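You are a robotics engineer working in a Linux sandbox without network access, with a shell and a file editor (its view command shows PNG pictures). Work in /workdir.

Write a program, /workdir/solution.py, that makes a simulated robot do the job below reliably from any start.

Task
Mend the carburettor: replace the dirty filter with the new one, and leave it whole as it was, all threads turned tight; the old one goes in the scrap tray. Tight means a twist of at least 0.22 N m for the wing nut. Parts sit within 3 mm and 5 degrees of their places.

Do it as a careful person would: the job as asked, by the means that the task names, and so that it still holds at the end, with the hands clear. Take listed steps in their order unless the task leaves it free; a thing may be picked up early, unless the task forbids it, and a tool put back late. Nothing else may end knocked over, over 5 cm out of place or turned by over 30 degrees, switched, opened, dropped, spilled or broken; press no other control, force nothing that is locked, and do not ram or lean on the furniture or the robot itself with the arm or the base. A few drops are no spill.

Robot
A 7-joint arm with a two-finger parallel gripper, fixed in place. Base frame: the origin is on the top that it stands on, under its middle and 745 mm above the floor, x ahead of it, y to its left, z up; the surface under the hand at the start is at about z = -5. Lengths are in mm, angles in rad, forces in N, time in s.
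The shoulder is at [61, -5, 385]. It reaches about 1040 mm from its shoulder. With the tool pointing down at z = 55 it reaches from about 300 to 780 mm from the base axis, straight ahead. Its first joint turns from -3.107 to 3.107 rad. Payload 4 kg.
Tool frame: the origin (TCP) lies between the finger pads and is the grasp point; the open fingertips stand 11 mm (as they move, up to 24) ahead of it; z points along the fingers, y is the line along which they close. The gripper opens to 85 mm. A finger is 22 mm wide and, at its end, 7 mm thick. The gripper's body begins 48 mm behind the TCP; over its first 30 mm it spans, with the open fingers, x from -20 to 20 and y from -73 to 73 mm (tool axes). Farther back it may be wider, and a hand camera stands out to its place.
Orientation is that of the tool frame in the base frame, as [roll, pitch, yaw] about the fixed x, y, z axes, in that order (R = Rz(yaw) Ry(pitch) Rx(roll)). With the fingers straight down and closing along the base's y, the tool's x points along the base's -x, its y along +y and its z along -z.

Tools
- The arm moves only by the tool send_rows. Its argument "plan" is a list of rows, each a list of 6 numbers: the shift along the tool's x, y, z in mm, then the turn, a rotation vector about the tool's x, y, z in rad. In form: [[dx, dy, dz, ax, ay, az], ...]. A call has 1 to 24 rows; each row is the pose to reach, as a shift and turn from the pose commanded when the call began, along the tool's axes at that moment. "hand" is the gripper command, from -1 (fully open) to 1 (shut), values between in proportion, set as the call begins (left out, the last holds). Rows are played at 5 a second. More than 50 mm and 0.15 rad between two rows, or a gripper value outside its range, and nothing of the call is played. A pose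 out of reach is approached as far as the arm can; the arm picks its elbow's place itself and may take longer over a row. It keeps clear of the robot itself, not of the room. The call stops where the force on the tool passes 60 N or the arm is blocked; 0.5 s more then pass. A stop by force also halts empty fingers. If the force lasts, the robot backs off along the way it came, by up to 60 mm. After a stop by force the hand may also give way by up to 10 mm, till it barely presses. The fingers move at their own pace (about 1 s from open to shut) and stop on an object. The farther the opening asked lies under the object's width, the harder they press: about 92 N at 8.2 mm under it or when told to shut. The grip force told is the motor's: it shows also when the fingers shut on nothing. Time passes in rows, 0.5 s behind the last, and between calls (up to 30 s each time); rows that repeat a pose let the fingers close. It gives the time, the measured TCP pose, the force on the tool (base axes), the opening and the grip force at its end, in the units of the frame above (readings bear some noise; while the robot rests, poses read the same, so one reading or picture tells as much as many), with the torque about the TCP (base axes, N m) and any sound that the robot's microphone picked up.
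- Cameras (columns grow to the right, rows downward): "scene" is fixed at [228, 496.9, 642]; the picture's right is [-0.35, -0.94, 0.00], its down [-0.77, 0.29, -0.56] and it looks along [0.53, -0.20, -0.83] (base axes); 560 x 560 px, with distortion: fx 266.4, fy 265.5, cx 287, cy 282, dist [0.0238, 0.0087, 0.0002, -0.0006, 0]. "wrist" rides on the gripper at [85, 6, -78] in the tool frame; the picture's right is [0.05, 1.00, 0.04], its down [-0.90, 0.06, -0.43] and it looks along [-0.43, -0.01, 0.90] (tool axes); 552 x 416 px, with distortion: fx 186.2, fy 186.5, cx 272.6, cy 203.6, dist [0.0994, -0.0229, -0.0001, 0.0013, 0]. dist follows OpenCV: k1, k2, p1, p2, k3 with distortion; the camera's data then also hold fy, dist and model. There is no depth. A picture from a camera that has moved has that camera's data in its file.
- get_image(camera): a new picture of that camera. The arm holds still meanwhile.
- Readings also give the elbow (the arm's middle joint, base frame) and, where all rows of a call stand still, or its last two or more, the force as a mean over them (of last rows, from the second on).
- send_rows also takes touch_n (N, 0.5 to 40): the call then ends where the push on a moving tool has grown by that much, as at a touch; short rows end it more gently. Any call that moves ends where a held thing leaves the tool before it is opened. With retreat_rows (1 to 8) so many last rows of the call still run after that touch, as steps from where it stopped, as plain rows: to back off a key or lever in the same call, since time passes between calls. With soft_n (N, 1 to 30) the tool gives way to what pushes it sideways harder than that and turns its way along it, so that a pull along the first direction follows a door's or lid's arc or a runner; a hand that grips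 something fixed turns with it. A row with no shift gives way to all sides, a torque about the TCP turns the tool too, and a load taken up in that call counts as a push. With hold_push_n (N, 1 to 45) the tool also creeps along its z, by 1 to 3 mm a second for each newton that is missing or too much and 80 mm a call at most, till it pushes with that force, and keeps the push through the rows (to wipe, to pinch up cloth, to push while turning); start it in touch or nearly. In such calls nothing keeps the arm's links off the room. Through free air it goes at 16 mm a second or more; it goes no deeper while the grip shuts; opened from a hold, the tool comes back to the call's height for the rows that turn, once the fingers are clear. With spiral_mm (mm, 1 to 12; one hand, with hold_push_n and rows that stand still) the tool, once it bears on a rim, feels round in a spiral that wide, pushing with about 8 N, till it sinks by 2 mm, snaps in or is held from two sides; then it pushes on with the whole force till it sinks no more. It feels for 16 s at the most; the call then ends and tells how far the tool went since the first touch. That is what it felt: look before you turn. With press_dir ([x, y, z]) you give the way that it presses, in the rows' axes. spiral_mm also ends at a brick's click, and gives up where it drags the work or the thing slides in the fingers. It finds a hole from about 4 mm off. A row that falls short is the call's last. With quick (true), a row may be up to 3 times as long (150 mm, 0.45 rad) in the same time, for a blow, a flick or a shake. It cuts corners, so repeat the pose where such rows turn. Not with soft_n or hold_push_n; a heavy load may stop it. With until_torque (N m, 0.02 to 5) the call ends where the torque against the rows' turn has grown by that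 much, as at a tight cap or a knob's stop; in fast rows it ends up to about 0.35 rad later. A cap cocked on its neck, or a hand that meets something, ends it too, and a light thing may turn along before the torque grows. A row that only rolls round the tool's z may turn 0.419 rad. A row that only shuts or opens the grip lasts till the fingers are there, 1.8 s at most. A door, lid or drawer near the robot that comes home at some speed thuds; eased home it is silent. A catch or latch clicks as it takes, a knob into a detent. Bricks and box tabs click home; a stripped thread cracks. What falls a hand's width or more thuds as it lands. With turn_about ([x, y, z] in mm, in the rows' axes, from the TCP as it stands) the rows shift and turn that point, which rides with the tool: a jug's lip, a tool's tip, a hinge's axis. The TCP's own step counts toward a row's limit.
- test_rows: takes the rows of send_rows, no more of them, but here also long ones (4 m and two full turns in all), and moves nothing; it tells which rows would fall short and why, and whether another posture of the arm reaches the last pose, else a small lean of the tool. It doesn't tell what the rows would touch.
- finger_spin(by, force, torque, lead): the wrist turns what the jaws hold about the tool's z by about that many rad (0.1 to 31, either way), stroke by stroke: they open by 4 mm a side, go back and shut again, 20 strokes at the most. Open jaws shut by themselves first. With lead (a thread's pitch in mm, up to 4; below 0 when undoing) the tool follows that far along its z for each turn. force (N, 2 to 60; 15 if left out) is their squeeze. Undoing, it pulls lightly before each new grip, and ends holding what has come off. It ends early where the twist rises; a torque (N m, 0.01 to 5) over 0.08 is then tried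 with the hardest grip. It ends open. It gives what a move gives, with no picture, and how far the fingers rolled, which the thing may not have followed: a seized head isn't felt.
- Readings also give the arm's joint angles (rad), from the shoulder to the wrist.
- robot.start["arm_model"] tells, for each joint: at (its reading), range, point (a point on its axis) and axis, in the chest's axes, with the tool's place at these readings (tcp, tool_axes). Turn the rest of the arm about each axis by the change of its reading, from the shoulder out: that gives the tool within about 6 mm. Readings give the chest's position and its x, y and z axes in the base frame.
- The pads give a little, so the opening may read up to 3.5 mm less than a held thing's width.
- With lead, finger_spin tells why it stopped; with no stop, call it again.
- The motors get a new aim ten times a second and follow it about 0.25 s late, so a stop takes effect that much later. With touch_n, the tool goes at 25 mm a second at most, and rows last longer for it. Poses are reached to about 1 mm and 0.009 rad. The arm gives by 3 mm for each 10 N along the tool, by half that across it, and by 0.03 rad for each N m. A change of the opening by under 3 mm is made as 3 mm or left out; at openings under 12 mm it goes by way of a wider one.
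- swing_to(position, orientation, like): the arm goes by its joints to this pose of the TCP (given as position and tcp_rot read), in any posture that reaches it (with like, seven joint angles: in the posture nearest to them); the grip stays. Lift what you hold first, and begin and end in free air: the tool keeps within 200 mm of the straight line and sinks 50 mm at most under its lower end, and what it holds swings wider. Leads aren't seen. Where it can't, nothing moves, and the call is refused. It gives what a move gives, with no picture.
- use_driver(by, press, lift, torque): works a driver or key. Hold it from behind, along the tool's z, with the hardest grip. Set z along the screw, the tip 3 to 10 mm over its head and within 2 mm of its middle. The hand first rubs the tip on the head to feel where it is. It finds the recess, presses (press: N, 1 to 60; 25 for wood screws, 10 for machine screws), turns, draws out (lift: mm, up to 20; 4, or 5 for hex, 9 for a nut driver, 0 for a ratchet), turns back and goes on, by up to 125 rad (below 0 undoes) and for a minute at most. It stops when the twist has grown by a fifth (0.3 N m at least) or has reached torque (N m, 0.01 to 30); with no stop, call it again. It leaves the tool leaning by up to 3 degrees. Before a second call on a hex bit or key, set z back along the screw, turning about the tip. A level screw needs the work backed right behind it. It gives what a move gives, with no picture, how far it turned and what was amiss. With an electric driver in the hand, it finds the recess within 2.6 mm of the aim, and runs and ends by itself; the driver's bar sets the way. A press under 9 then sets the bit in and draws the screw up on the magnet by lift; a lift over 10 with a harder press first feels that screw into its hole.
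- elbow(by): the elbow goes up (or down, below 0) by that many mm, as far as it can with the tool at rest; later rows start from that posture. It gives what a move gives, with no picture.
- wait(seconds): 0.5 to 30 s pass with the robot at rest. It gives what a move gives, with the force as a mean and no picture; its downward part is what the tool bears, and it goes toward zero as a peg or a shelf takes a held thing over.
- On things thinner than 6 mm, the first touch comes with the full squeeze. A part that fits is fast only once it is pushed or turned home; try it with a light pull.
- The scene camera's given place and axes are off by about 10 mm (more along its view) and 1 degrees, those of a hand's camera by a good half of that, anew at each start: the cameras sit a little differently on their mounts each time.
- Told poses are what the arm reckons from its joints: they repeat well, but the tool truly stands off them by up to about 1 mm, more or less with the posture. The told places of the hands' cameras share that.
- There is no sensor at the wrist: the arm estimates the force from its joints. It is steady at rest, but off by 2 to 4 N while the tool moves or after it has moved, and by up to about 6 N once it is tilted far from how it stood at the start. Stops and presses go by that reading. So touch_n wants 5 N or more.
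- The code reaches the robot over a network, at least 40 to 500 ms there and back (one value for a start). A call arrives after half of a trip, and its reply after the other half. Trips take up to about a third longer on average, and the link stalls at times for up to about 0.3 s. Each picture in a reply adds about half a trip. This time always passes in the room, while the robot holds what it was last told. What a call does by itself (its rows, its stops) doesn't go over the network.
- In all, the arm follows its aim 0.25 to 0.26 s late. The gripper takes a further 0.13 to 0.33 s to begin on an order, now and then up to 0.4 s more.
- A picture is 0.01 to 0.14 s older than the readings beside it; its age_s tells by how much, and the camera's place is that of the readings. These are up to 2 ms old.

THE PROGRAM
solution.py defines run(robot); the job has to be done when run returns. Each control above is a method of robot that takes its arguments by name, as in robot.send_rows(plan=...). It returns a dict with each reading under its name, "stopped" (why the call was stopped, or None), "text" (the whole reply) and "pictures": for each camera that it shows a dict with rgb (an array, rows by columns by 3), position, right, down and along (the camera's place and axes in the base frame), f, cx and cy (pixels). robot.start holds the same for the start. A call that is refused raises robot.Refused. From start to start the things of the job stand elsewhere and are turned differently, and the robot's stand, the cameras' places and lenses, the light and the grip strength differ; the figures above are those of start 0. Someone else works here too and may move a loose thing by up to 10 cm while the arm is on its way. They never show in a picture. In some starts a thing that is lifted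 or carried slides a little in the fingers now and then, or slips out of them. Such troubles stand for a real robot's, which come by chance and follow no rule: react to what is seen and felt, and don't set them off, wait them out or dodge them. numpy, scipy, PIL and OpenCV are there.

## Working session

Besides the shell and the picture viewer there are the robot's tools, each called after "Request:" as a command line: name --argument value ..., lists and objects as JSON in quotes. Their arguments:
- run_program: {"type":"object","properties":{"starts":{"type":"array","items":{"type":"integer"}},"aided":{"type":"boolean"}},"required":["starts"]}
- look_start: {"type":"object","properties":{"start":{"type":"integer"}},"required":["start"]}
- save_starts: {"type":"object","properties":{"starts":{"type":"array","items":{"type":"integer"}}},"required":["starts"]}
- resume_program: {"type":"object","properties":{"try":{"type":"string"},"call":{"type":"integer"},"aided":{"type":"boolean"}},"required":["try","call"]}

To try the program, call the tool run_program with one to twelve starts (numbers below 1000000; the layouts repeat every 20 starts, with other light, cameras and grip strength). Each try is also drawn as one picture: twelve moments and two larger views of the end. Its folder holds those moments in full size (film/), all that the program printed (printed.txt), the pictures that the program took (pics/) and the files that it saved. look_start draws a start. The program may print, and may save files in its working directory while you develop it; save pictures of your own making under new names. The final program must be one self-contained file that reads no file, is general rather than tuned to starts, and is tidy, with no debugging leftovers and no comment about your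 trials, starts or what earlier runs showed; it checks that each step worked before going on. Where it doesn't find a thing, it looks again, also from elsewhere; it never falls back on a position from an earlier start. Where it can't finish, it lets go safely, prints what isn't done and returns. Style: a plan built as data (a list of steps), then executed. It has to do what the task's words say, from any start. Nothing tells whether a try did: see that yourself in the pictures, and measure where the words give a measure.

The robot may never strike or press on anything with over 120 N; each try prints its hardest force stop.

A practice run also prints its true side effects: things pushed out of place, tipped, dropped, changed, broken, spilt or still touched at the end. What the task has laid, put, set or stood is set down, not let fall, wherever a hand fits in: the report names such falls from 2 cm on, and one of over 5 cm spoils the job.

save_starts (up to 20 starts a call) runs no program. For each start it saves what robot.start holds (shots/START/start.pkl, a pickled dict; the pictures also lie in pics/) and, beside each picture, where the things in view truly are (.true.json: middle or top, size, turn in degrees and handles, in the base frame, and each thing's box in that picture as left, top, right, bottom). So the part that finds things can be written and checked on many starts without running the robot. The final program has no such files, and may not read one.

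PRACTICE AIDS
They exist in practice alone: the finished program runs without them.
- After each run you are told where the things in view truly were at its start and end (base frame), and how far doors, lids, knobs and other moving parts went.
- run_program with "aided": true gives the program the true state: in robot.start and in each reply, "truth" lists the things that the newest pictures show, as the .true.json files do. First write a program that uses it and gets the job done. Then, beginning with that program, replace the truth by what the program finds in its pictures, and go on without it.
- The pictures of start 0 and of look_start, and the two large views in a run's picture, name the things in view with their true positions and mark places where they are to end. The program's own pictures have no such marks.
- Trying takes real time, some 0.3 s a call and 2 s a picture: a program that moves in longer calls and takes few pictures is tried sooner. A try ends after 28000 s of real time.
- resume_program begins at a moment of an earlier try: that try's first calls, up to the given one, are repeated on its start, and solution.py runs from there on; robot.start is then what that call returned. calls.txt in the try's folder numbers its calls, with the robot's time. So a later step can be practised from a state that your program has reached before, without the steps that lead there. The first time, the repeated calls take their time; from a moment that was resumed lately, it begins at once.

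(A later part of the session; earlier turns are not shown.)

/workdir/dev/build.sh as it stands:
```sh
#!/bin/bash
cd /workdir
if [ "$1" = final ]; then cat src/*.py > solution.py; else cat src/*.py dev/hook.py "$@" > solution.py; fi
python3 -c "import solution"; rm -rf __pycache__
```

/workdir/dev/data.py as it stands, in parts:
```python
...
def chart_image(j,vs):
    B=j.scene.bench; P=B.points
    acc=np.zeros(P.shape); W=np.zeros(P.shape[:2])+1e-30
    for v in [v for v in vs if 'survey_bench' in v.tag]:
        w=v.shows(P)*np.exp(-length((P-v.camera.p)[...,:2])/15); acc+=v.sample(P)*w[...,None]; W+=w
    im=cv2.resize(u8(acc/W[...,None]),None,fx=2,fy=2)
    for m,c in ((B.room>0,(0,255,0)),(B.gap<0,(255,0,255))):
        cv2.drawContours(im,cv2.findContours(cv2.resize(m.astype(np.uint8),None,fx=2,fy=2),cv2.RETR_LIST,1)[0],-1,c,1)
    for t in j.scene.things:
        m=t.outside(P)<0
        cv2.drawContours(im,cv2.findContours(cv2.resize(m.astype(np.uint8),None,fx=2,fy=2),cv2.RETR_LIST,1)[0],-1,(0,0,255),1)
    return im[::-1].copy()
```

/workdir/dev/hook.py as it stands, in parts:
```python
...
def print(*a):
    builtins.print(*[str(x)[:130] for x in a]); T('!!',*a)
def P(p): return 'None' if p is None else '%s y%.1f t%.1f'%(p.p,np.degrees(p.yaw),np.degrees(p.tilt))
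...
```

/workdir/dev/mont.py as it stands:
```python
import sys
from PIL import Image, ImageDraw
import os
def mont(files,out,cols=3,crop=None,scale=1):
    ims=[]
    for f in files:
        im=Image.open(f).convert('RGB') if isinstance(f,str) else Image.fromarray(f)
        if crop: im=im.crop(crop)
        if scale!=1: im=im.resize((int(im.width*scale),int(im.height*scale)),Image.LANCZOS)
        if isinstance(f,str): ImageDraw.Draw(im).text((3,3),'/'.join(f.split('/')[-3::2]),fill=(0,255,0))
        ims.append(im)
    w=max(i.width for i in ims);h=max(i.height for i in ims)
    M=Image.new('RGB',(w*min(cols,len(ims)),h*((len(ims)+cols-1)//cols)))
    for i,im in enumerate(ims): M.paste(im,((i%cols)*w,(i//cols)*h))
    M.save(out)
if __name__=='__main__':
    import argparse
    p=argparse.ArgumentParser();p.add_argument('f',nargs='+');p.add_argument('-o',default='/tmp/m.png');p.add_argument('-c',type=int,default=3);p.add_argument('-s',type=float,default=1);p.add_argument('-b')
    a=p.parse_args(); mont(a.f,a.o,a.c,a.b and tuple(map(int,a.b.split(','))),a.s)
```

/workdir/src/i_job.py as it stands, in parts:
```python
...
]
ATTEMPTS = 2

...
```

View /tmp/m.png

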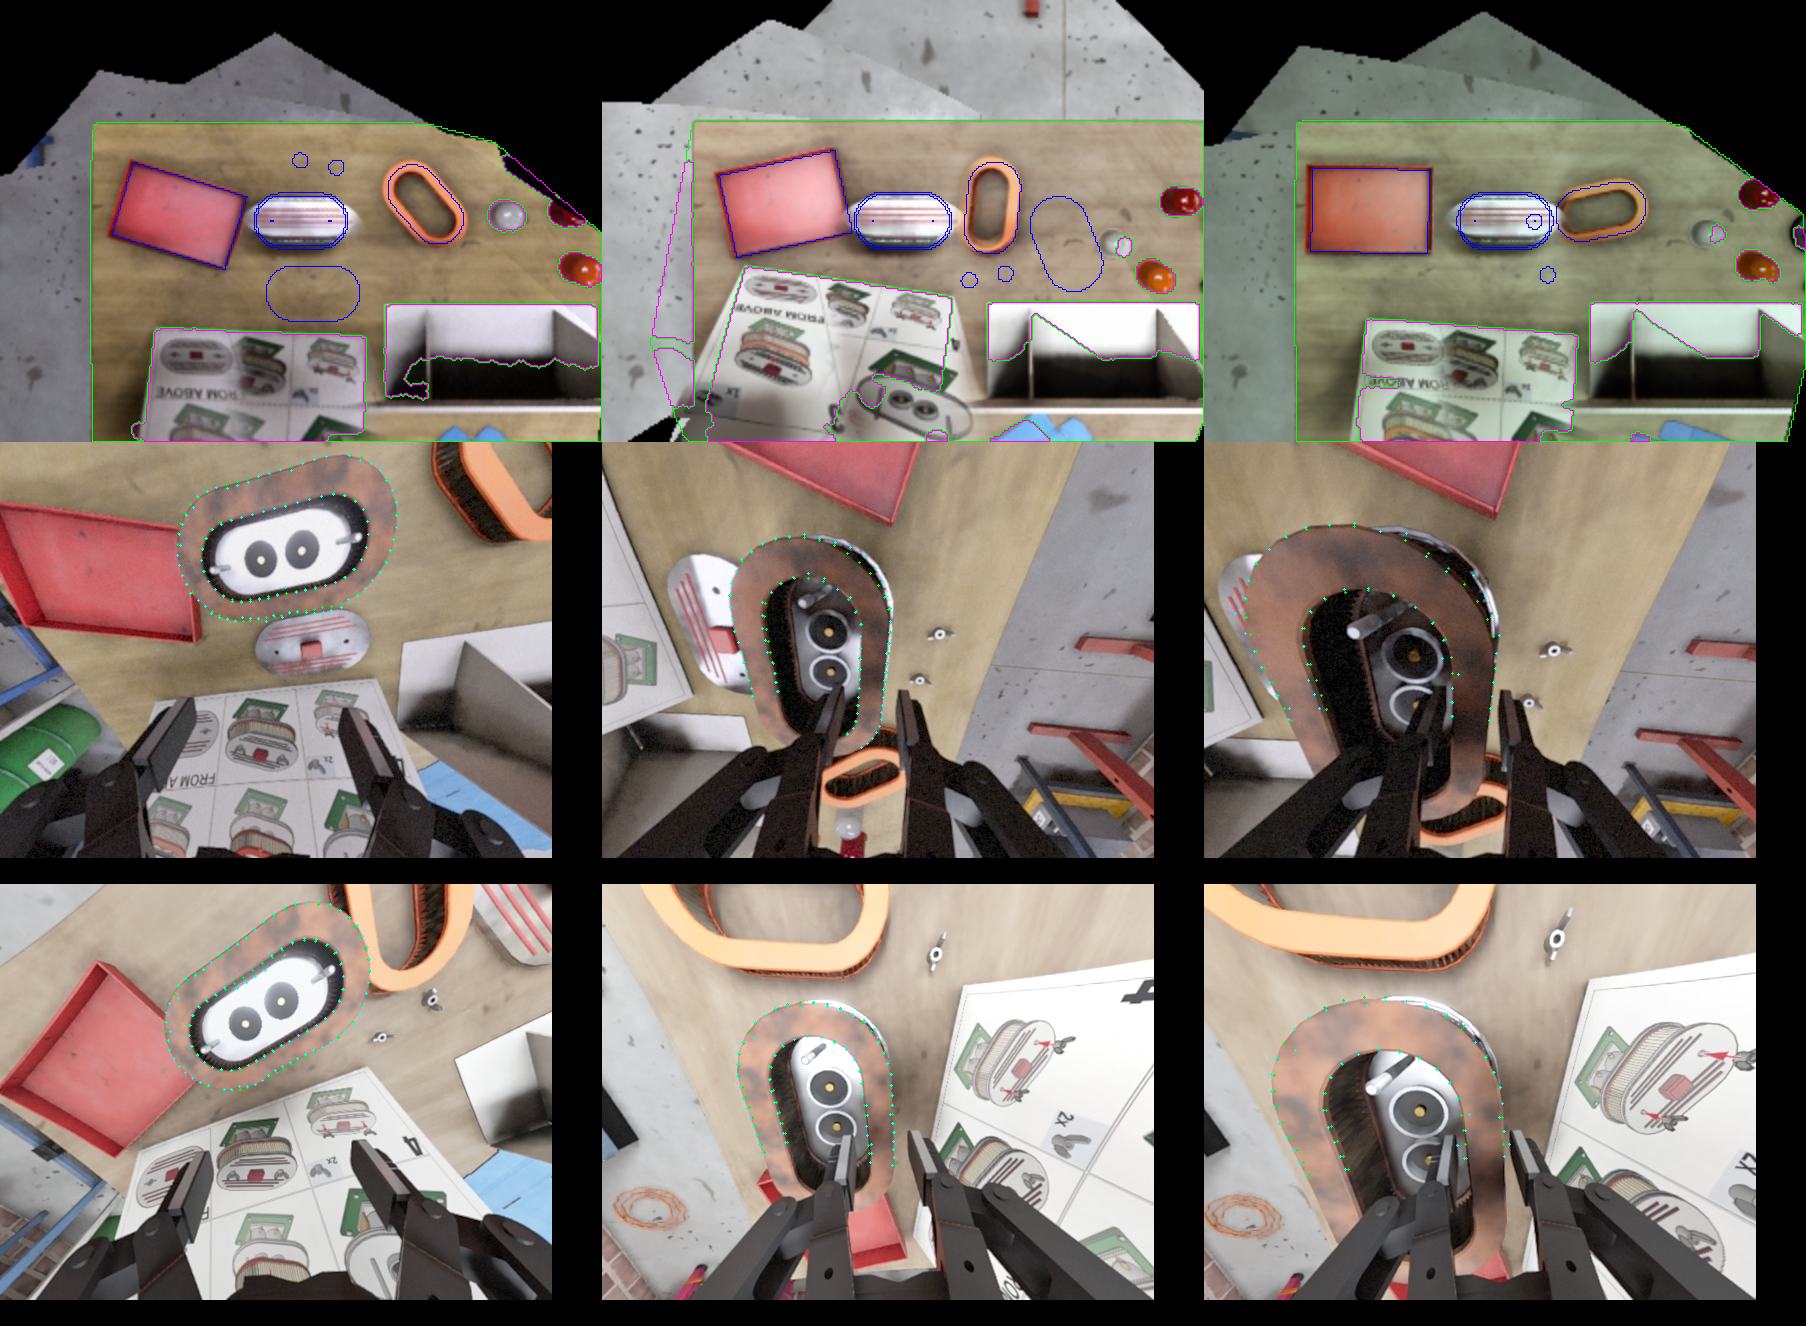

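```bash
cd /workdir && sed -i 's/for m,c in ((B.room>0,(0,255,0)),(B.gap<0,(255,0,255))):/for m,c in ((B.room[0]>0,(0,255,0)),(B.space[7]==0,(255,255,0)),(B.space[16]==0,(255,0,255))):/' dev/data.py && sed -i 's/^ATTEMPTS = 2/ATTEMPTS = 3/' src/i_job.py && sed -i 's/builtins.print(\*\[str(x)\[:130\] for x in a\])/builtins.print(*[str(x)[:90] for x in a])/' dev/hook.py && dev/build.sh
```

```text
(no output)
```

Request:
run_program --starts '[0,1,2,3,4,6]' --aided true

```text
start 0: the program ran to its end; ended at 690 s after 348 calls; force stops 0; side effects: none; picture: runs/013_start0/film.png
truly, at the start (base frame, mm): new filter middle [766.0, 82.0, 16.0], turned -100.0 degrees; air cleaner lid middle [580.0, 251.0, 116.0], turned 130.0 degrees; wing nut middle [617.0, 207.0, 122.0], turned 25.0 degrees; wing nut middle [542.0, 295.0, 122.0], turned 130.0 degrees; dirty filter middle [580.0, 251.0, 88.0], turned 130.0 degrees; scrap tray top [431.0, 445.0, -1.0], turned 113.0 degrees; carburettor leaflet middle [285.0, 111.0, 127.0], turned 128.0 degrees; scrap tray middle [431.0, 445.0, 10.0], turned 113.0 degrees
truly, at the end (base frame, mm): new filter middle [580.0, 251.0, 88.0], turned 130.0 degrees; air cleaner lid middle [580.0, 251.0, 117.0], turned 130.0 degrees; wing nut middle [284.0, 394.0, 3.0], turned 84.0 degrees; wing nut middle [634.0, 60.0, 3.0], turned 37.0 degrees; dirty filter middle [424.0, 444.0, 20.0], turned 112.0 degrees; scrap tray top [431.0, 445.0, -1.0], turned 113.0 degrees; white lens middle [851.0, -51.0, 18.0], turned 118.0 degrees; carburettor leaflet middle [285.0, 111.0, 127.0], turned 128.0 degrees; kit box leaflet middle [624.0, -208.0, 127.0], turned -50.0 degrees; scrap tray middle [431.0,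 445.0, 10.0], turned 113.0 degrees
truly, parts that move: blue kit box left front ear turns from 90 (shut) to 0 (open) degrees: -0 at the start, -0 to -0 on the way, -0 at the end; blue kit box front wall turns from 90 (shut) to 0 (open) degrees: -0 at the start, -0 to -0 on the way, -0 at the end; blue kit box inner wall turns from 90 (shut) to 0 (open) degrees: -0 at the start, -0 to -0 on the way, -0 at the end; blue kit box wall top turns from 90 (shut) to 0 (open) degrees: -0 at the start, -0 to -0 on the way, -0 at the end
put the dirty filter in the scrap tray: the dirty filter is no longer where it was
fit the new filter: stopped in row 7: the held thing left the tool; the commanded pose is 
screw the left wing nut tight: the hand has no room or reach for the left wing nut
screw the left wing nut tight: the hand has no room or reach for the left wing nut
screw the left wing nut tight: the hand has no room or reach for the left wing nut
Not done: screw the left wing nut tight; screw the right wing nut tight; stand clear.

start 1: the program ran to its end; ended at 732 s after 308 calls; force stops 0; side effects: none; picture: runs/013_start1/film.png
truly, at the start (base frame, mm): new filter middle [526.0, -394.0, 15.0], turned -121.0 degrees; air cleaner lid middle [585.0, -231.0, 114.0], turned 92.0 degrees; wing nut middle [587.0, -288.0, 120.0], turned 92.0 degrees; wing nut middle [582.0, -174.0, 121.0], turned -126.0 degrees; dirty filter middle [585.0, -231.0, 86.0], turned 92.0 degrees; scrap tray top [576.0, 35.0, -2.0], turned 96.0 degrees; carburettor leaflet middle [273.0, -138.0, 127.0], turned 90.0 degrees; scrap tray middle [576.0, 35.0, 10.0], turned 96.0 degrees
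truly, at the end (base frame, mm): new filter middle [585.0, -231.0, 86.0], turned 93.0 degrees; air cleaner lid middle [585.0, -231.0, 114.0], turned 93.0 degrees; wing nut middle [445.0, -69.0, 3.0], turned 176.0 degrees; wing nut middle [702.0, -143.0, 3.0], turned 17.0 degrees; dirty filter middle [581.0, 36.0, 20.0], turned -87.0 degrees; scrap tray top [576.0, 35.0, -2.0], turned 96.0 degrees; scrap tray middle [576.0, 35.0, 10.0], turned 96.0 degrees; carburettor leaflet middle [273.0, -138.0, 127.0], turned 90.0 degrees
truly, parts that move: blue kit box left front ear turns from 90 (shut) to 0 (open) degrees: -0 at the start, -0 to -0 on the way, -0 at the end; blue kit box left side turns from 90 (shut) to 0 (open) degrees: 0 at the start, 0 to 0 on the way, 0 at the end; blue kit box left back ear turns from 90 (shut) to 0 (open) degrees: 0 at the start, 0 to 0 on the way, 0 at the end
take off the lid: the arm falls short
fit the new filter: the new filter isn't seen in the fingers
screw the left wing nut tight: the hand has no room or reach for the left wing nut
screw the left wing nut tight: the hand has no room or reach for the left wing nut
screw the left wing nut tight: the hand has no room or reach for the left wing nut
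Not done: screw the left wing nut tight; screw the right wing nut tight; stand clear.

start 2: the program ran to its end; ended at 741 s after 347 calls; force stops 0; side effects: none; picture: runs/013_start2/film.png
truly, at the start (base frame, mm): new filter middle [767.0, 74.0, 13.0], turned 18.0 degrees; air cleaner lid middle [616.0, 224.0, 114.0], turned 132.0 degrees; wing nut middle [655.0, 180.0, 119.0], turned 132.0 degrees; wing nut middle [577.0, 267.0, 121.0], turned -129.0 degrees; dirty filter middle [616.0, 224.0, 85.0], turned 132.0 degrees; scrap tray top [469.0, 438.0, -5.0], turned 141.0 degrees; kit box leaflet middle [673.0, -234.0, 124.0], turned -48.0 degrees; hub bearing middle [333.0, -107.0, 2.0], turned -18.0 degrees; carburettor leaflet middle [298.0, 178.0, 124.0], turned 133.0 degrees; dust cap middle [250.0, -102.0, 2.0], turned -54.0 degrees; blue kit box left front ear middle [431.0, -310.0, -7.0], turned to -0.0 degrees (shut 90.0, open 0.0)
truly, at the end (base frame, mm): new filter middle [616.0, 223.0, 85.0], turned -48.0 degrees; air cleaner lid middle [616.0, 223.0, 114.0], turned 132.0 degrees; wing nut middle [416.0, 288.0, 0.0], turned 51.0 degrees; wing nut middle [762.0, -64.0, 0.0], turned 27.0 degrees; dirty filter middle [469.0, 440.0, 17.0], turned -40.0 degrees; scrap tray top [469.0, 438.0, -5.0], turned 141.0 degrees; white lens middle [925.0, -93.0, 16.0], turned -176.0 degrees; kit box leaflet middle [673.0, -234.0, 124.0], turned -48.0 degrees; red lens middle [1007.0, -136.0, 16.0], turned 91.0 degrees; orange lens middle [914.0, -257.0, 16.0], turned 150.0 degrees
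truly, parts that move: blue kit box left front ear turns from 90 (shut) to 0 (open) degrees: -0 at the start, -0 to -0 on the way, -0 at the end; blue kit box left side turns from 90 (shut) to 0 (open) degrees: 0 at the start, 0 to 0 on the way, 0 at the end; blue kit box left back ear turns from 90 (shut) to 0 (open) degrees: 0 at the start, 0 to 0 on the way, 0 at the end; blue kit box left lid wing turns from 90 (shut) to 0 (open) degrees: 0 at the start, 0 to 0 on the way, 0 at the end
fit the new filter: the new filter doesn't sit in its place
screw the left wing nut tight: the hand has no room or reach for the left wing nut
screw the left wing nut tight: the hand has no room or reach for the left wing nut
screw the left wing nut tight: the hand has no room or reach for the left wing nut
Not done: screw the left wing nut tight; screw the right wing nut tight; stand clear.

start 3: the program ran to its end; ended at 786 s after 331 calls; force stops 0; side effects: none; picture: runs/013_start3/film.png
truly, at the start (base frame, mm): new filter middle [585.0, -377.0, 13.0], turned -68.0 degrees; air cleaner lid middle [590.0, -204.0, 110.0], turned 96.0 degrees; wing nut middle [595.0, -260.0, 116.0], turned -111.0 degrees; wing nut middle [584.0, -148.0, 116.0], turned 96.0 degrees; dirty filter middle [590.0, -204.0, 82.0], turned 96.0 degrees; scrap tray top [560.0, 54.0, -4.0], turned 105.0 degrees; carburettor leaflet middle [264.0, -92.0, 125.0], turned 92.0 degrees; scrap tray middle [560.0, 54.0, 6.0], turned 105.0 degrees
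truly, at the end (base frame, mm): new filter middle [590.0, -204.0, 82.0], turned 96.0 degrees; air cleaner lid middle [590.0, -204.0, 110.0], turned 96.0 degrees; wing nut middle [431.0, -63.0, 0.0], turned 178.0 degrees; wing nut middle [700.0, -110.0, 0.0], turned -148.0 degrees; dirty filter middle [570.0, 43.0, 17.0], turned -81.0 degrees; scrap tray top [560.0, 54.0, -4.0], turned 105.0 degrees; scrap tray middle [560.0, 54.0, 6.0], turned 105.0 degrees; carburettor leaflet middle [264.0, -92.0, 125.0], turned 92.0 degrees
truly, parts that move: blue kit box left front ear turns from 90 (shut) to 0 (open) degrees: -0 at the start, -0 to -0 on the way, -0 at the end; blue kit box left side turns from 90 (shut) to 0 (open) degrees: 0 at the start, 0 to 0 on the way, 0 at the end
screw the left wing nut tight: the hand has no room or reach for the left wing nut
screw the left wing nut tight: the hand has no room or reach for the left wing nut
screw the left wing nut tight: the hand has no room or reach for the left wing nut
Not done: screw the left wing nut tight; screw the right wing nut tight; stand clear.

start 4: the program ran to its end; ended at 740 s after 396 calls; force stops 0; side effects: none; picture: runs/013_start4/film.png
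truly, at the start (base frame, mm): new filter middle [663.0, -486.0, 12.0], turned 125.0 degrees; air cleaner lid middle [627.0, -282.0, 111.0], turned 86.0 degrees; wing nut middle [623.0, -339.0, 117.0], turned -171.0 degrees; wing nut middle [632.0, -224.0, 118.0], turned 52.0 degrees; dirty filter middle [627.0, -282.0, 83.0], turned 86.0 degrees; scrap tray top [642.0, -18.0, -6.0], turned 87.0 degrees; blue kit box inner wall middle [157.0, -435.0, -8.0], turned to -0.0 degrees (shut 90.0, open 0.0); blue kit box wall top middle [141.0, -457.0, -8.0], turned to -0.0 degrees (shut 90.0, open 0.0); hub bearing middle [94.0, -335.0, 1.0], turned -83.0 degrees; blue kit box front wall middle [124.0, -479.0, -8.0], turned to -0.0 degrees (shut 90.0, open 0.0); kit box leaflet middle [338.0, -641.0, 123.0], turned -94.0 degrees; blue kit box left front ear middle [212.0, -546.0, -8.0], turned to -0.0 degrees (shut 90.0, open 0.0); dust cap middle [139.0, -241.0, 1.0], turned -85.0 degrees; blue kit box right front ear middle [36.0, -410.0, -8.0], turned to -0.0 degrees (shut 90.0, open 0.0); carburettor leaflet middle [375.0, -142.0, 123.0], turned 97.0 degrees; axle nut middle [1.0, -351.0, -1.0], turned -35.0 degrees
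truly, at the end (base frame, mm): new filter middle [628.0, -281.0, 83.0], turned -94.0 degrees; air cleaner lid middle [627.0, -281.0, 111.0], turned 86.0 degrees; wing nut middle [533.0, -431.0, -1.0], turned -24.0 degrees; wing nut middle [528.0, -504.0, -1.0], turned -3.0 degrees; dirty filter middle [646.0, -20.0, 16.0], turned -100.0 degrees; scrap tray top [642.0, -18.0, -6.0], turned 87.0 degrees; kit box leaflet middle [338.0, -641.0, 123.0], turned -94.0 degrees; white lens middle [605.0, -752.0, 15.0], turned 37.0 degrees; carburettor leaflet middle [375.0, -142.0, 123.0], turned 97.0 degrees; blue kit box left front ear middle [212.0, -546.0, -8.0], turned to -0.0 degrees (shut 90.0, open 0.0); orange lens middle [534.0, -831.0, 15.0], turned 39.0 degrees
truly, parts that move: blue kit box inner wall turns from 90 (shut) to 0 (open) degrees: -0 at the start, -0 to -0 on the way, -0 at the end; blue kit box wall top turns from 90 (shut) to 0 (open) degrees: -0 at the start, -0 to -0 on the way, -0 at the end; blue kit box front wall turns from 90 (shut) to 0 (open) degrees: -0 at the start, -0 to -0 on the way, -0 at the end; blue kit box left front ear turns from 90 (shut) to 0 (open) degrees: -0 at the start, -0 to -0 on the way, -0 at the end; blue kit box right front ear turns from 90 (shut) to 0 (open) degrees: -0 at the start, -0 to -0 on the way, -0 at the end; blue kit box left side turns from 90 (shut) to 0 (open) degrees: 0 at the start, 0 to 0 on the way, 0 at the end
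put the dirty filter in the scrap tray: the dirty filter is no longer where it was
fit the new filter: the new filter bears on something too soon
fit the new filter: the new filter bears on something too soon
screw the left wing nut tight: the hand has no room or reach for the left wing nut
screw the left wing nut tight: the hand has no room or reach for the left wing nut
screw the left wing nut tight: the hand has no room or reach for the left wing nut
Not done: screw the left wing nut tight; screw the right wing nut tight; stand clear.

start 6: the program ran to its end; ended at 222 s after 99 calls; force stops 0; side effects: none; picture: runs/013_start6/film.png
truly, at the start (base frame, mm): new filter middle [159.0, -776.0, 20.0], turned -53.0 degrees; air cleaner lid middle [271.0, -634.0, 124.0], turned 44.0 degrees; wing nut middle [228.0, -676.0, 130.0], turned 44.0 degrees; wing nut middle [315.0, -593.0, 131.0], turned 79.0 degrees; dirty filter middle [271.0, -634.0, 94.0], turned 44.0 degrees; scrap tray top [464.0, -497.0, 2.0], turned 56.0 degrees; carburettor leaflet middle [210.0, -395.0, 131.0], turned 35.0 degrees; hub bearing middle [-81.0, -381.0, 10.0], turned -80.0 degrees; dust cap middle [-77.0, -285.0, 9.0], turned -86.0 degrees
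truly, at the end (base frame, mm): new filter middle [159.0, -776.0, 20.0], turned -53.0 degrees; air cleaner lid middle [272.0, -635.0, 124.0], turned 44.0 degrees; wing nut middle [228.0, -676.0, 130.0], turned 44.0 degrees; wing nut middle [50.0, -700.0, 7.0], turned -66.0 degrees; dirty filter middle [271.0, -634.0, 94.0], turned 44.0 degrees; scrap tray top [464.0, -497.0, 2.0], turned 56.0 degrees; kit box leaflet middle [-184.0, -707.0, 131.0], turned -136.0 degrees; white lens middle [-62.0, -890.0, 21.0], turned 52.0 degrees; orange lens middle [-161.0, -899.0, 21.0], turned 61.0 degrees; carburettor leaflet middle [210.0, -395.0, 131.0], turned 35.0 degrees; blue kit box inner wall middle [-195.0, -470.0, -1.0], turned to -0.0 degrees (shut 90.0, open 0.0); hub bearing middle [-81.0, -381.0, 10.0], turned -80.0 degrees; blue kit box left front ear middle [-273.0, -566.0, -1.0], turned to -0.0 degrees (shut 90.0, open 0.0); red lens middle [-97.0, -1037.0, 21.0], turned 47.0 degrees; blue kit box wall top middle [-221.0, -464.0, -1.0], turned to -0.0 degrees (shut 90.0, open 0.0); blue kit box front wall middle [-248.0, -457.0, -1.0], turned to -0.0 degrees (shut 90.0, open 0.0)
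truly, parts that move: blue kit box inner wall turns from 90 (shut) to 0 (open) degrees: -0 at the start, -0 to -0 on the way, -0 at the end; blue kit box wall top turns from 90 (shut) to 0 (open) degrees: -0 at the start, -0 to -0 on the way, -0 at the end; blue kit box left front ear turns from 90 (shut) to 0 (open) degrees: -0 at the start, -0 to -0 on the way, -0 at the end; blue kit box front wall turns from 90 (shut) to 0 (open) degrees: -0 at the start, -0 to -0 on the way, -0 at the end; blue kit box right front ear turns from 90 (shut) to 0 (open) degrees: -0 at the start, -0 to -0 on the way, -0 at the end
take off the left wing nut: there is no place to look from
take off the left wing nut: there is no place to look from
take off the left wing nut: there is no place to look from
Not done: take off the left wing nut; take off the right wing nut; take off the lid; put t
```

```bash
cd /workdir && cat > dev/e.sh <<'E'
#!/bin/bash
# e.sh run pattern before after
grep -vE "PIC|find_bore|find_wings|fit_ring" /workdir/runs/$1/trace.txt | grep -m${5:-1} -B$3 -A${4:-0} -- "$2" | sed -E 's/ q7 [-0-9.]+ el [0-9]+//; s/stopped in row [0-9]+: the force on the tool changed.*/TOUCH/; s/; the commanded.*//; s/  +/ /g; s/\.0([],])/\1/g' | cut -c1-190; echo
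E
chmod +x dev/e.sh; dev/e.sh 013_start0 "!! put the dirty" 6; dev/e.sh 013_start0 "!! fit the new" 10 7; dev/e.sh 013_start1 "!! take off the lid" 4; dev/e.sh 013_start1 "!! fit the new" 9 3;  dev/e.sh 013_start2 "!! fit the new" 18;  dev/e.sh 013_start4 "!! put the dirty" 5; dev/e.sh 013_start4 "!! fit the new" 8 0 2
```

```text
 c222 transfer/pick_up/set_opening t 483.6 [502.6 217.2 211.9] y26.3 t0.3 F [-0.1, 0.6, 1.4] Mz 0.06 w 33.8 g 0.2
 c223 pick_up/travel/move t 487.1 [610.9 279.9 150.6] y130.6 t0.1 F [-1.4, 0.2, 1.3] Mz -0.02 w 33.8 g 0.0
 c224 pick_up/travel/move t 488.1 [610.8 278.6 152. ] y130.5 t0.1 F [-0.7, -0.3, 1.4] Mz 0.06 w 33.8 g 0.0
 * measure dirty filter [579.5 251.2 106.9] y-49.4 t1.5 d [ 0.4 -0.1 0.5] TRUE [579, 251, 88] y130.0 t0 z[66, 109]
 c226 transfer/pick_up/feel t 493.3 [610.9 278.5 106.5] y130.5 t0.1 F [0, -0.8, 1.9] Mz -0.05 w 33.8 g 0.2
 * measure dirty filter [578.1 252.7 110. ] y-52.6 t8.0 d [-1. 1.5 3.6] TRUE [579, 251, 88] y130.0 t0 z[66, 109]
!! put the dirty filter in the scrap tray: the dirty filter is no longer where it was

 c272 pick_up/travel/move t 565.5 [724.2 91. 79.4] y-98.8 t0.3 F [0.6, -0.8, 1.7] Mz 0.05 w 33.8 g 0.1
 c273 pick_up/travel/move t 566.5 [724.6 89.7 79.2] y-98.7 t0.3 F [0.8, -0.9, 2] Mz -0.02 w 33.8 g 0.0
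 * measure new filter [766. 83.6 34.8] y81.1 t2.1 d [0.4 0.9 0.5] TRUE [766, 82, 16] y-100.0 t0 z[-5, 38]
 c275 transfer/pick_up/feel t 571.2 [724.6 89.6 34. ] y-98.7 t0.3 F [-0.7, -0.2, 1.3] Mz -0.06 w 33.8 g 0.0
 * measure new filter [766. 83.2 35.7] y81.0 t1.6 d [0.4 0.5 1.3] TRUE [766, 82, 16] y-100.0 t0 z[-5, 38]
 c277 transfer/pick_up/set_opening t 572.7 [724.8 89.6 34.3] y-99.2 t0.3 F [-0.9, 0.3, 1.7] Mz 0.04 w 19.1 g 24.9
 c278 transfer/pick_up/feel t 575.3 [724.5 89.2 54.3] y-99.2 t0.4 F [0.2, -0.6, 0.1] Mz -0.12 w 19.1 g 24.5
 * measure new filter [764.9 83.1 56.5] y83.1 t2.0 d [-0.4 0.8 2.2] TRUE [766, 82, 36] y-99.0 t0 z[14, 58]
 c280 bring_over/travel/move t 577.6 [724.2 89.2 178.9] y-99.2 t0.5 F [-0.5, -0.6, 0.4] Mz -0.14 w 19.1 g 24.4
 c281 bring_over/travel/move t 579.5 [698.1 133.6 178.8] y-45.3 t0.5 F [-0.3, -0.5, 1.6] Mz 0.03 w 15.8 g 0.1 heard: thud stopped in row 7: the held thing left the tool
!! fit the new filter: stopped in row 7: the held thing left the tool
 c282 attempt/let_go/set_opening t 580.4 [698.1 133.6 178.8] y-45.3 t0.5 F [-0.3, -0.4, 1.4] Mz 0.0 w 29.9 g 0.1
 c283 attempt/attempt/let_go t 581.8 [698.3 133.3 200.2] y-45.3 t0.5 F [1.2, -1.7, 0.1] Mz 0.03 w 29.9 g 0.1
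 c284 look_at/travel/move t 584.0 [680.3 75.3 163.5] y7.0 t0.2 F [0.3, -0.6, 0.5] Mz 0.01 w 29.9 g 0.1
 c285 locate/look_at/set_opening t 585.6 [680.4 75.3 163.5] y6.6 t0.2 F [0.8, 0.3, 0.6] Mz 0.0 w 85.0 g 0.1
 * measure new filter None d None TRUE [742, 143, 16] y-60.0 t0 z[-5, 38]
 c287 look_at/travel/move t 587.6 [660.7 115.3 163.3] y10.4 t0.2 F [-1.6, -1.3, 1.1] Mz -0.05 w 85.0 g 0.1
 * measure new filter [742. 144.1 34.7] y120.6 t1.4 d [ -2.7 15.8 -21.8] TRUE [742, 143, 16] y-60.0 t0 z[-5, 38]

 c163 transfer/pick_up/feel t 407.9 [ 580.6 -230.7 159.8] y2.5 t8.8 F [-0.7, -0.4, -3.5] Mz -0.12 w 34.0 g 70.7
 * measure lid [ 584.1 -230.5 131.5] y-87.6 t2.3 d [ 0.4 0.6 -0.9] TRUE [584, -230, 136] y92.0 t0 z[124, 148]
 c165 bring_over/travel/move t 411.5 [ 580.8 -230.1 326.6] y2.5 t8.8 F [-0.3, -0.2, -3.2] Mz -0.13 w 34.0 g 70.2
 c166 bring_over/travel/move t 415.3 [ 625.7 -461.9 325.5] y-39.2 t7.1 F [0.6, 2, -1.6] Mz -0.1 w 34.0 g 71.0 out of reach, approached as far as the arm can: row 13 (row 13: joint 
!! take off the lid: the arm falls short

 c224 transfer/pick_up/feel t 542.9 [ 489.9 -373. 34. ] y59.0 t0.1 F [-0.8, 1.2, 1.7] Mz -0.05 w 33.5 g 0.1
 * measure new filter [ 525.1 -393.9 34.4] y57.4 t1.5 d [-0.1 0.1 0.6] TRUE [526, -394, 15] y-121.0 t0 z[-6, 37]
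 c226 transfer/pick_up/set_opening t 545.2 [ 490. -373. 34.2] y59.1 t0.2 F [-1.1, 1, 2.2] Mz -0.03 w 18.9 g 21.2
 c227 transfer/pick_up/feel t 548.1 [ 489.3 -372.3 53.6] y59.0 t0.0 F [0.7, -0.4, -0.8] Mz -0.06 w 18.9 g 21.0
 * measure new filter [ 523.6 -393. 54.3] y56.5 t1.6 d [-0.9 0.4 1.3] TRUE [525, -393, 35] y-121.0 t0 z[13, 56]
 c229 bring_over/travel/move t 552.9 [ 489.2 -372.3 298.7] y59.0 t0.0 F [0.3, -0.4, -1.3] Mz -0.06 w 18.9 g 21.4
 c230 bring_over/travel/move t 558.0 [ 624.5 -226.8 298.8] y-85.3 t1.7 F [0.9, 0.7, -1.9] Mz -0.09 w 18.9 g 21.8
 c231 bring_over/travel/move t 559.2 [ 624.3 -227. 298.4] y-85.2 t1.7 F [0.8, 1.1, -1.2] Mz -0.07 w 18.9 g 21.6
 * measure new filter None d None TRUE [583, -231, 277] y96.0 t38 z[204, 350]
!! fit the new filter: the new filter isn't seen in the fingers
 c233 bring_over/travel/move t 562.5 [ 624.4 -227.1 317.1] y-85.2 t1.6 F [0.6, 0.1, -2.7] Mz 0.11 w 18.9 g 21.3
 c234 bring_over/travel/move t 565.6 [ 534.6 -387.1 317.2] y-85.2 t1.6 F [0.5, 1.1, -2.2] Mz -0.03 w 18.9 g 22.1
 * measure new filter None d None TRUE [494, -391, 296] y96.0 t38 z[224, 369]

 c262 transfer/pick_up/feel t 589.7 [782.1 35.2 52. ] y18.3 t8.7 F [-0.8, 0.4, -1.4] Mz -0.14 w 19.5 g 32.9
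 * measure new filter [767.5 72.8 53.4] y20.3 t1.9 d [-1.1 -1.3 1.5] TRUE [767, 74, 33] y18.0 t0 z[11, 55]
 c264 bring_over/travel/move t 593.0 [782. 35.9 177.5] y18.3 t8.7 F [-0.4, 0.9, -1.5] Mz -0.07 w 19.2 g 32.8
 c265 bring_over/travel/move t 596.7 [585.7 195.6 176.9] y-50.2 t10.2 F [0.8, 0.1, -1.1] Mz -0.06 w 19.2 g 32.6
 * measure new filter [615.9 222.8 172.7] y-48.9 t1.1 d [ 0.5 -0.1 -4.6] TRUE [617, 223, 152] y-50.0 t3 z[125, 179]
 c267 transfer/bring_over/move t 598.9 [585.9 195.1 176.9] y-49.7 t9.1 F [0.6, 0.3, -0.1] Mz 0.01 w 19.2 g 32.7
 c268 transfer/bring_over/move t 602.3 [586. 196.2 121.5] y-49.7 t9.2 F [0.1, 0.3, 1.2] Mz -0.01 w 19.2 g 32.3
 * measure new filter [615.9 224.3 117.5] y-49.1 t0.8 d [-0.1 0.5 -0.2] TRUE [617, 224, 97] y-50.0 t2 z[73, 122]
 * lower new filter goal [616.1 223.5 103.5] y-48.5 t0.0 tool z 108.0
 c270 transfer/lower/feel t 605.3 [585.9 195.9 111. ] y-49.4 t9.3 F [-0.1, -0.6, 0.7] Mz 0.02 w 19.2 g 32.4 TOUCH
 c271 transfer/lower/feel t 607.2 [586.3 195.2 108.1] y-49.3 t8.6 F [-0.2, 0.9, 1.8] Mz 0.03 w 19.5 g 32.3 TOUCH
 c272 transfer/release/set_opening t 608.7 [586.3 195.1 108.1] y-49.4 t8.6 F [-0.8, 0.9, 2.2] Mz 0.02 w 34.6 g 0.0
 c273 transfer/release/move t 610.7 [586.3 195. 153.4] y-49.4 t8.6 F [0.8, -0.6, -1.2] Mz -0.08 w 34.6 g 0.1
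 c274 look_at/travel/move t 612.3 [586.2 194.1 198.8] y-49.3 t8.6 F [-1, 0.1, 0.5] Mz -0.01 w 34.6 g 0.1
 c275 look_at/travel/move t 615.5 [533.7 197.9 199.8] y22.0 t0.3 F [0.1, 0.8, -0.4] Mz -0.07 w 34.6 g 0.0
 c276 look_at/travel/move t 616.8 [533.7 198.1 198.5] y21.9 t0.3 F [-0.1, 0.3, 0] Mz -0.08 w 34.6 g 0.1
 c277 locate/look_at/set_opening t 618.6 [533.8 198.1 198.5] y21.9 t0.3 F [-0.1, 0.3, -0.1] Mz -0.08 w 85.1 g 0.0
 * measure new filter [617.7 223.5 104.5] y-49.2 t1.5 d [ 1.6 -0.1 0.1] TRUE [617, 224, 85] y-49.0 t0 z[63, 107]
!! fit the new filter: the new filter doesn't sit in its place

 * measure dirty filter [ 627.5 -281.1 102.4] y-95.0 t4.8 d [-0.8 0.1 1.4] TRUE [628, -282, 83] y85.0 t0 z[61, 104]
 c216 transfer/pick_up/set_opening t 437.9 [ 549.1 -303.2 194.8] y13.7 t0.4 F [-0.3, 1, 0.6] Mz -0.09 w 34.3 g 0.1
 c217 pick_up/travel/move t 440.8 [ 669. -284.8 161.4] y85.1 t5.0 F [-0.1, 0.7, 1.2] Mz -0.11 w 34.3 g 0.1
 c218 pick_up/travel/move t 442.1 [ 669. -284.9 151.4] y85.1 t5.0 F [0.9, -0.7, 1.3] Mz 0.07 w 34.3 g 0.1
 * measure dirty filter [ 628.8 -281.2 102.3] y-94.5 t0.1 d [ 1.3 -0.1 -0.1] TRUE [628, -282, 83] y85.0 t0 z[61, 104]
!! put the dirty filter in the scrap tray: the dirty filter is no longer where it was

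 * measure new filter [ 628.8 -280.2 175.2] y84.7 t1.9 d [0.6 0.3 0.3] TRUE [628, -281, 155] y83.0 t3 z[129, 182]
 c273 transfer/bring_over/move t 528.2 [ 588.5 -276.5 176.9] y-95.3 t18.8 F [-1.7, 0.9, 0.3] Mz 0.05 w 19.1 g 30.9
 c274 transfer/bring_over/move t 531.5 [ 587.3 -276.4 114.9] y-95.2 t18.8 F [-1.1, 2, 1.3] Mz -0.06 w 19.1 g 31.2
 * measure new filter [ 628.1 -279.7 115. ] y86.1 t0.1 d [ 0.8 0.1 -0. ] TRUE [628, -281, 95] y85.0 t1 z[71, 119]
 * lower new filter goal [ 628. -280.1 101. ] y85.8 t0.0 tool z 101.0
 c276 transfer/lower/feel t 533.5 [ 587.8 -277.2 107. ] y-95.1 t18.4 F [-0.8, 1, 0.8] Mz -0.03 w 19.1 g 31.6 TOUCH
 c277 transfer/lower/feel t 535.2 [ 587.8 -277.2 106.2] y-95.1 t18.5 F [-0.8, 2, -0.4] Mz -0.35 w 19.1 g 32.3 TOUCH
 c278 transfer/lower/feel t 537.2 [ 586.5 -277.9 102.9] y-95.3 t18.3 F [-3.4, 1.7, 2.4] Mz -0.08 w 19.5 g 32.8 TOUCH
!! fit the new filter: the new filter bears on something too soon
--
 * measure new filter [ 626.8 -280.7 178.3] y-94.2 t0.8 d [-0.5 -0.3 2.3] TRUE [626, -281, 158] y-93.0 t2 z[134, 183]
 c308 transfer/bring_over/move t 585.7 [ 586.5 -277.8 178.7] y87.9 t18.4 F [-1.2, 0, -0.1] Mz 0.01 w 19.1 g 31.3
 c309 transfer/bring_over/move t 589.0 [ 587. -277.6 115.8] y87.3 t18.4 F [-0.6, 0.3, -1.2] Mz -0.15 w 19.1 g 30.9
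 * measure new filter [ 628.4 -280. 115.8] y-93.8 t0.2 d [0.7 0.4 0.1] TRUE [628, -280, 96] y-93.0 t2 z[72, 120]
 * lower new filter goal [ 628. -280.1 101. ] y-94.2 t0.0 tool z 100.9
 c311 transfer/lower/feel t 591.2 [ 587.2 -278. 105.3] y87.4 t18.9 F [-0.6, -1.1, 1] Mz 0.0 w 19.1 g 31.6 TOUCH
 c312 transfer/lower/feel t 592.7 [ 587.1 -278.3 104.8] y87.4 t18.9 F [1.2, -2, 1.2] Mz -0.08 w 19.1 g 31.5 TOUCH
 c313 transfer/lower/feel t 594.9 [ 587.2 -278.4 104.7] y87.2 t18.8 F [-1.3, -1.5, 0.6] Mz -0.03 w 19.1 g 31.5 TOUCH
!! fit the new filter: the new filter bears on something too soon
```

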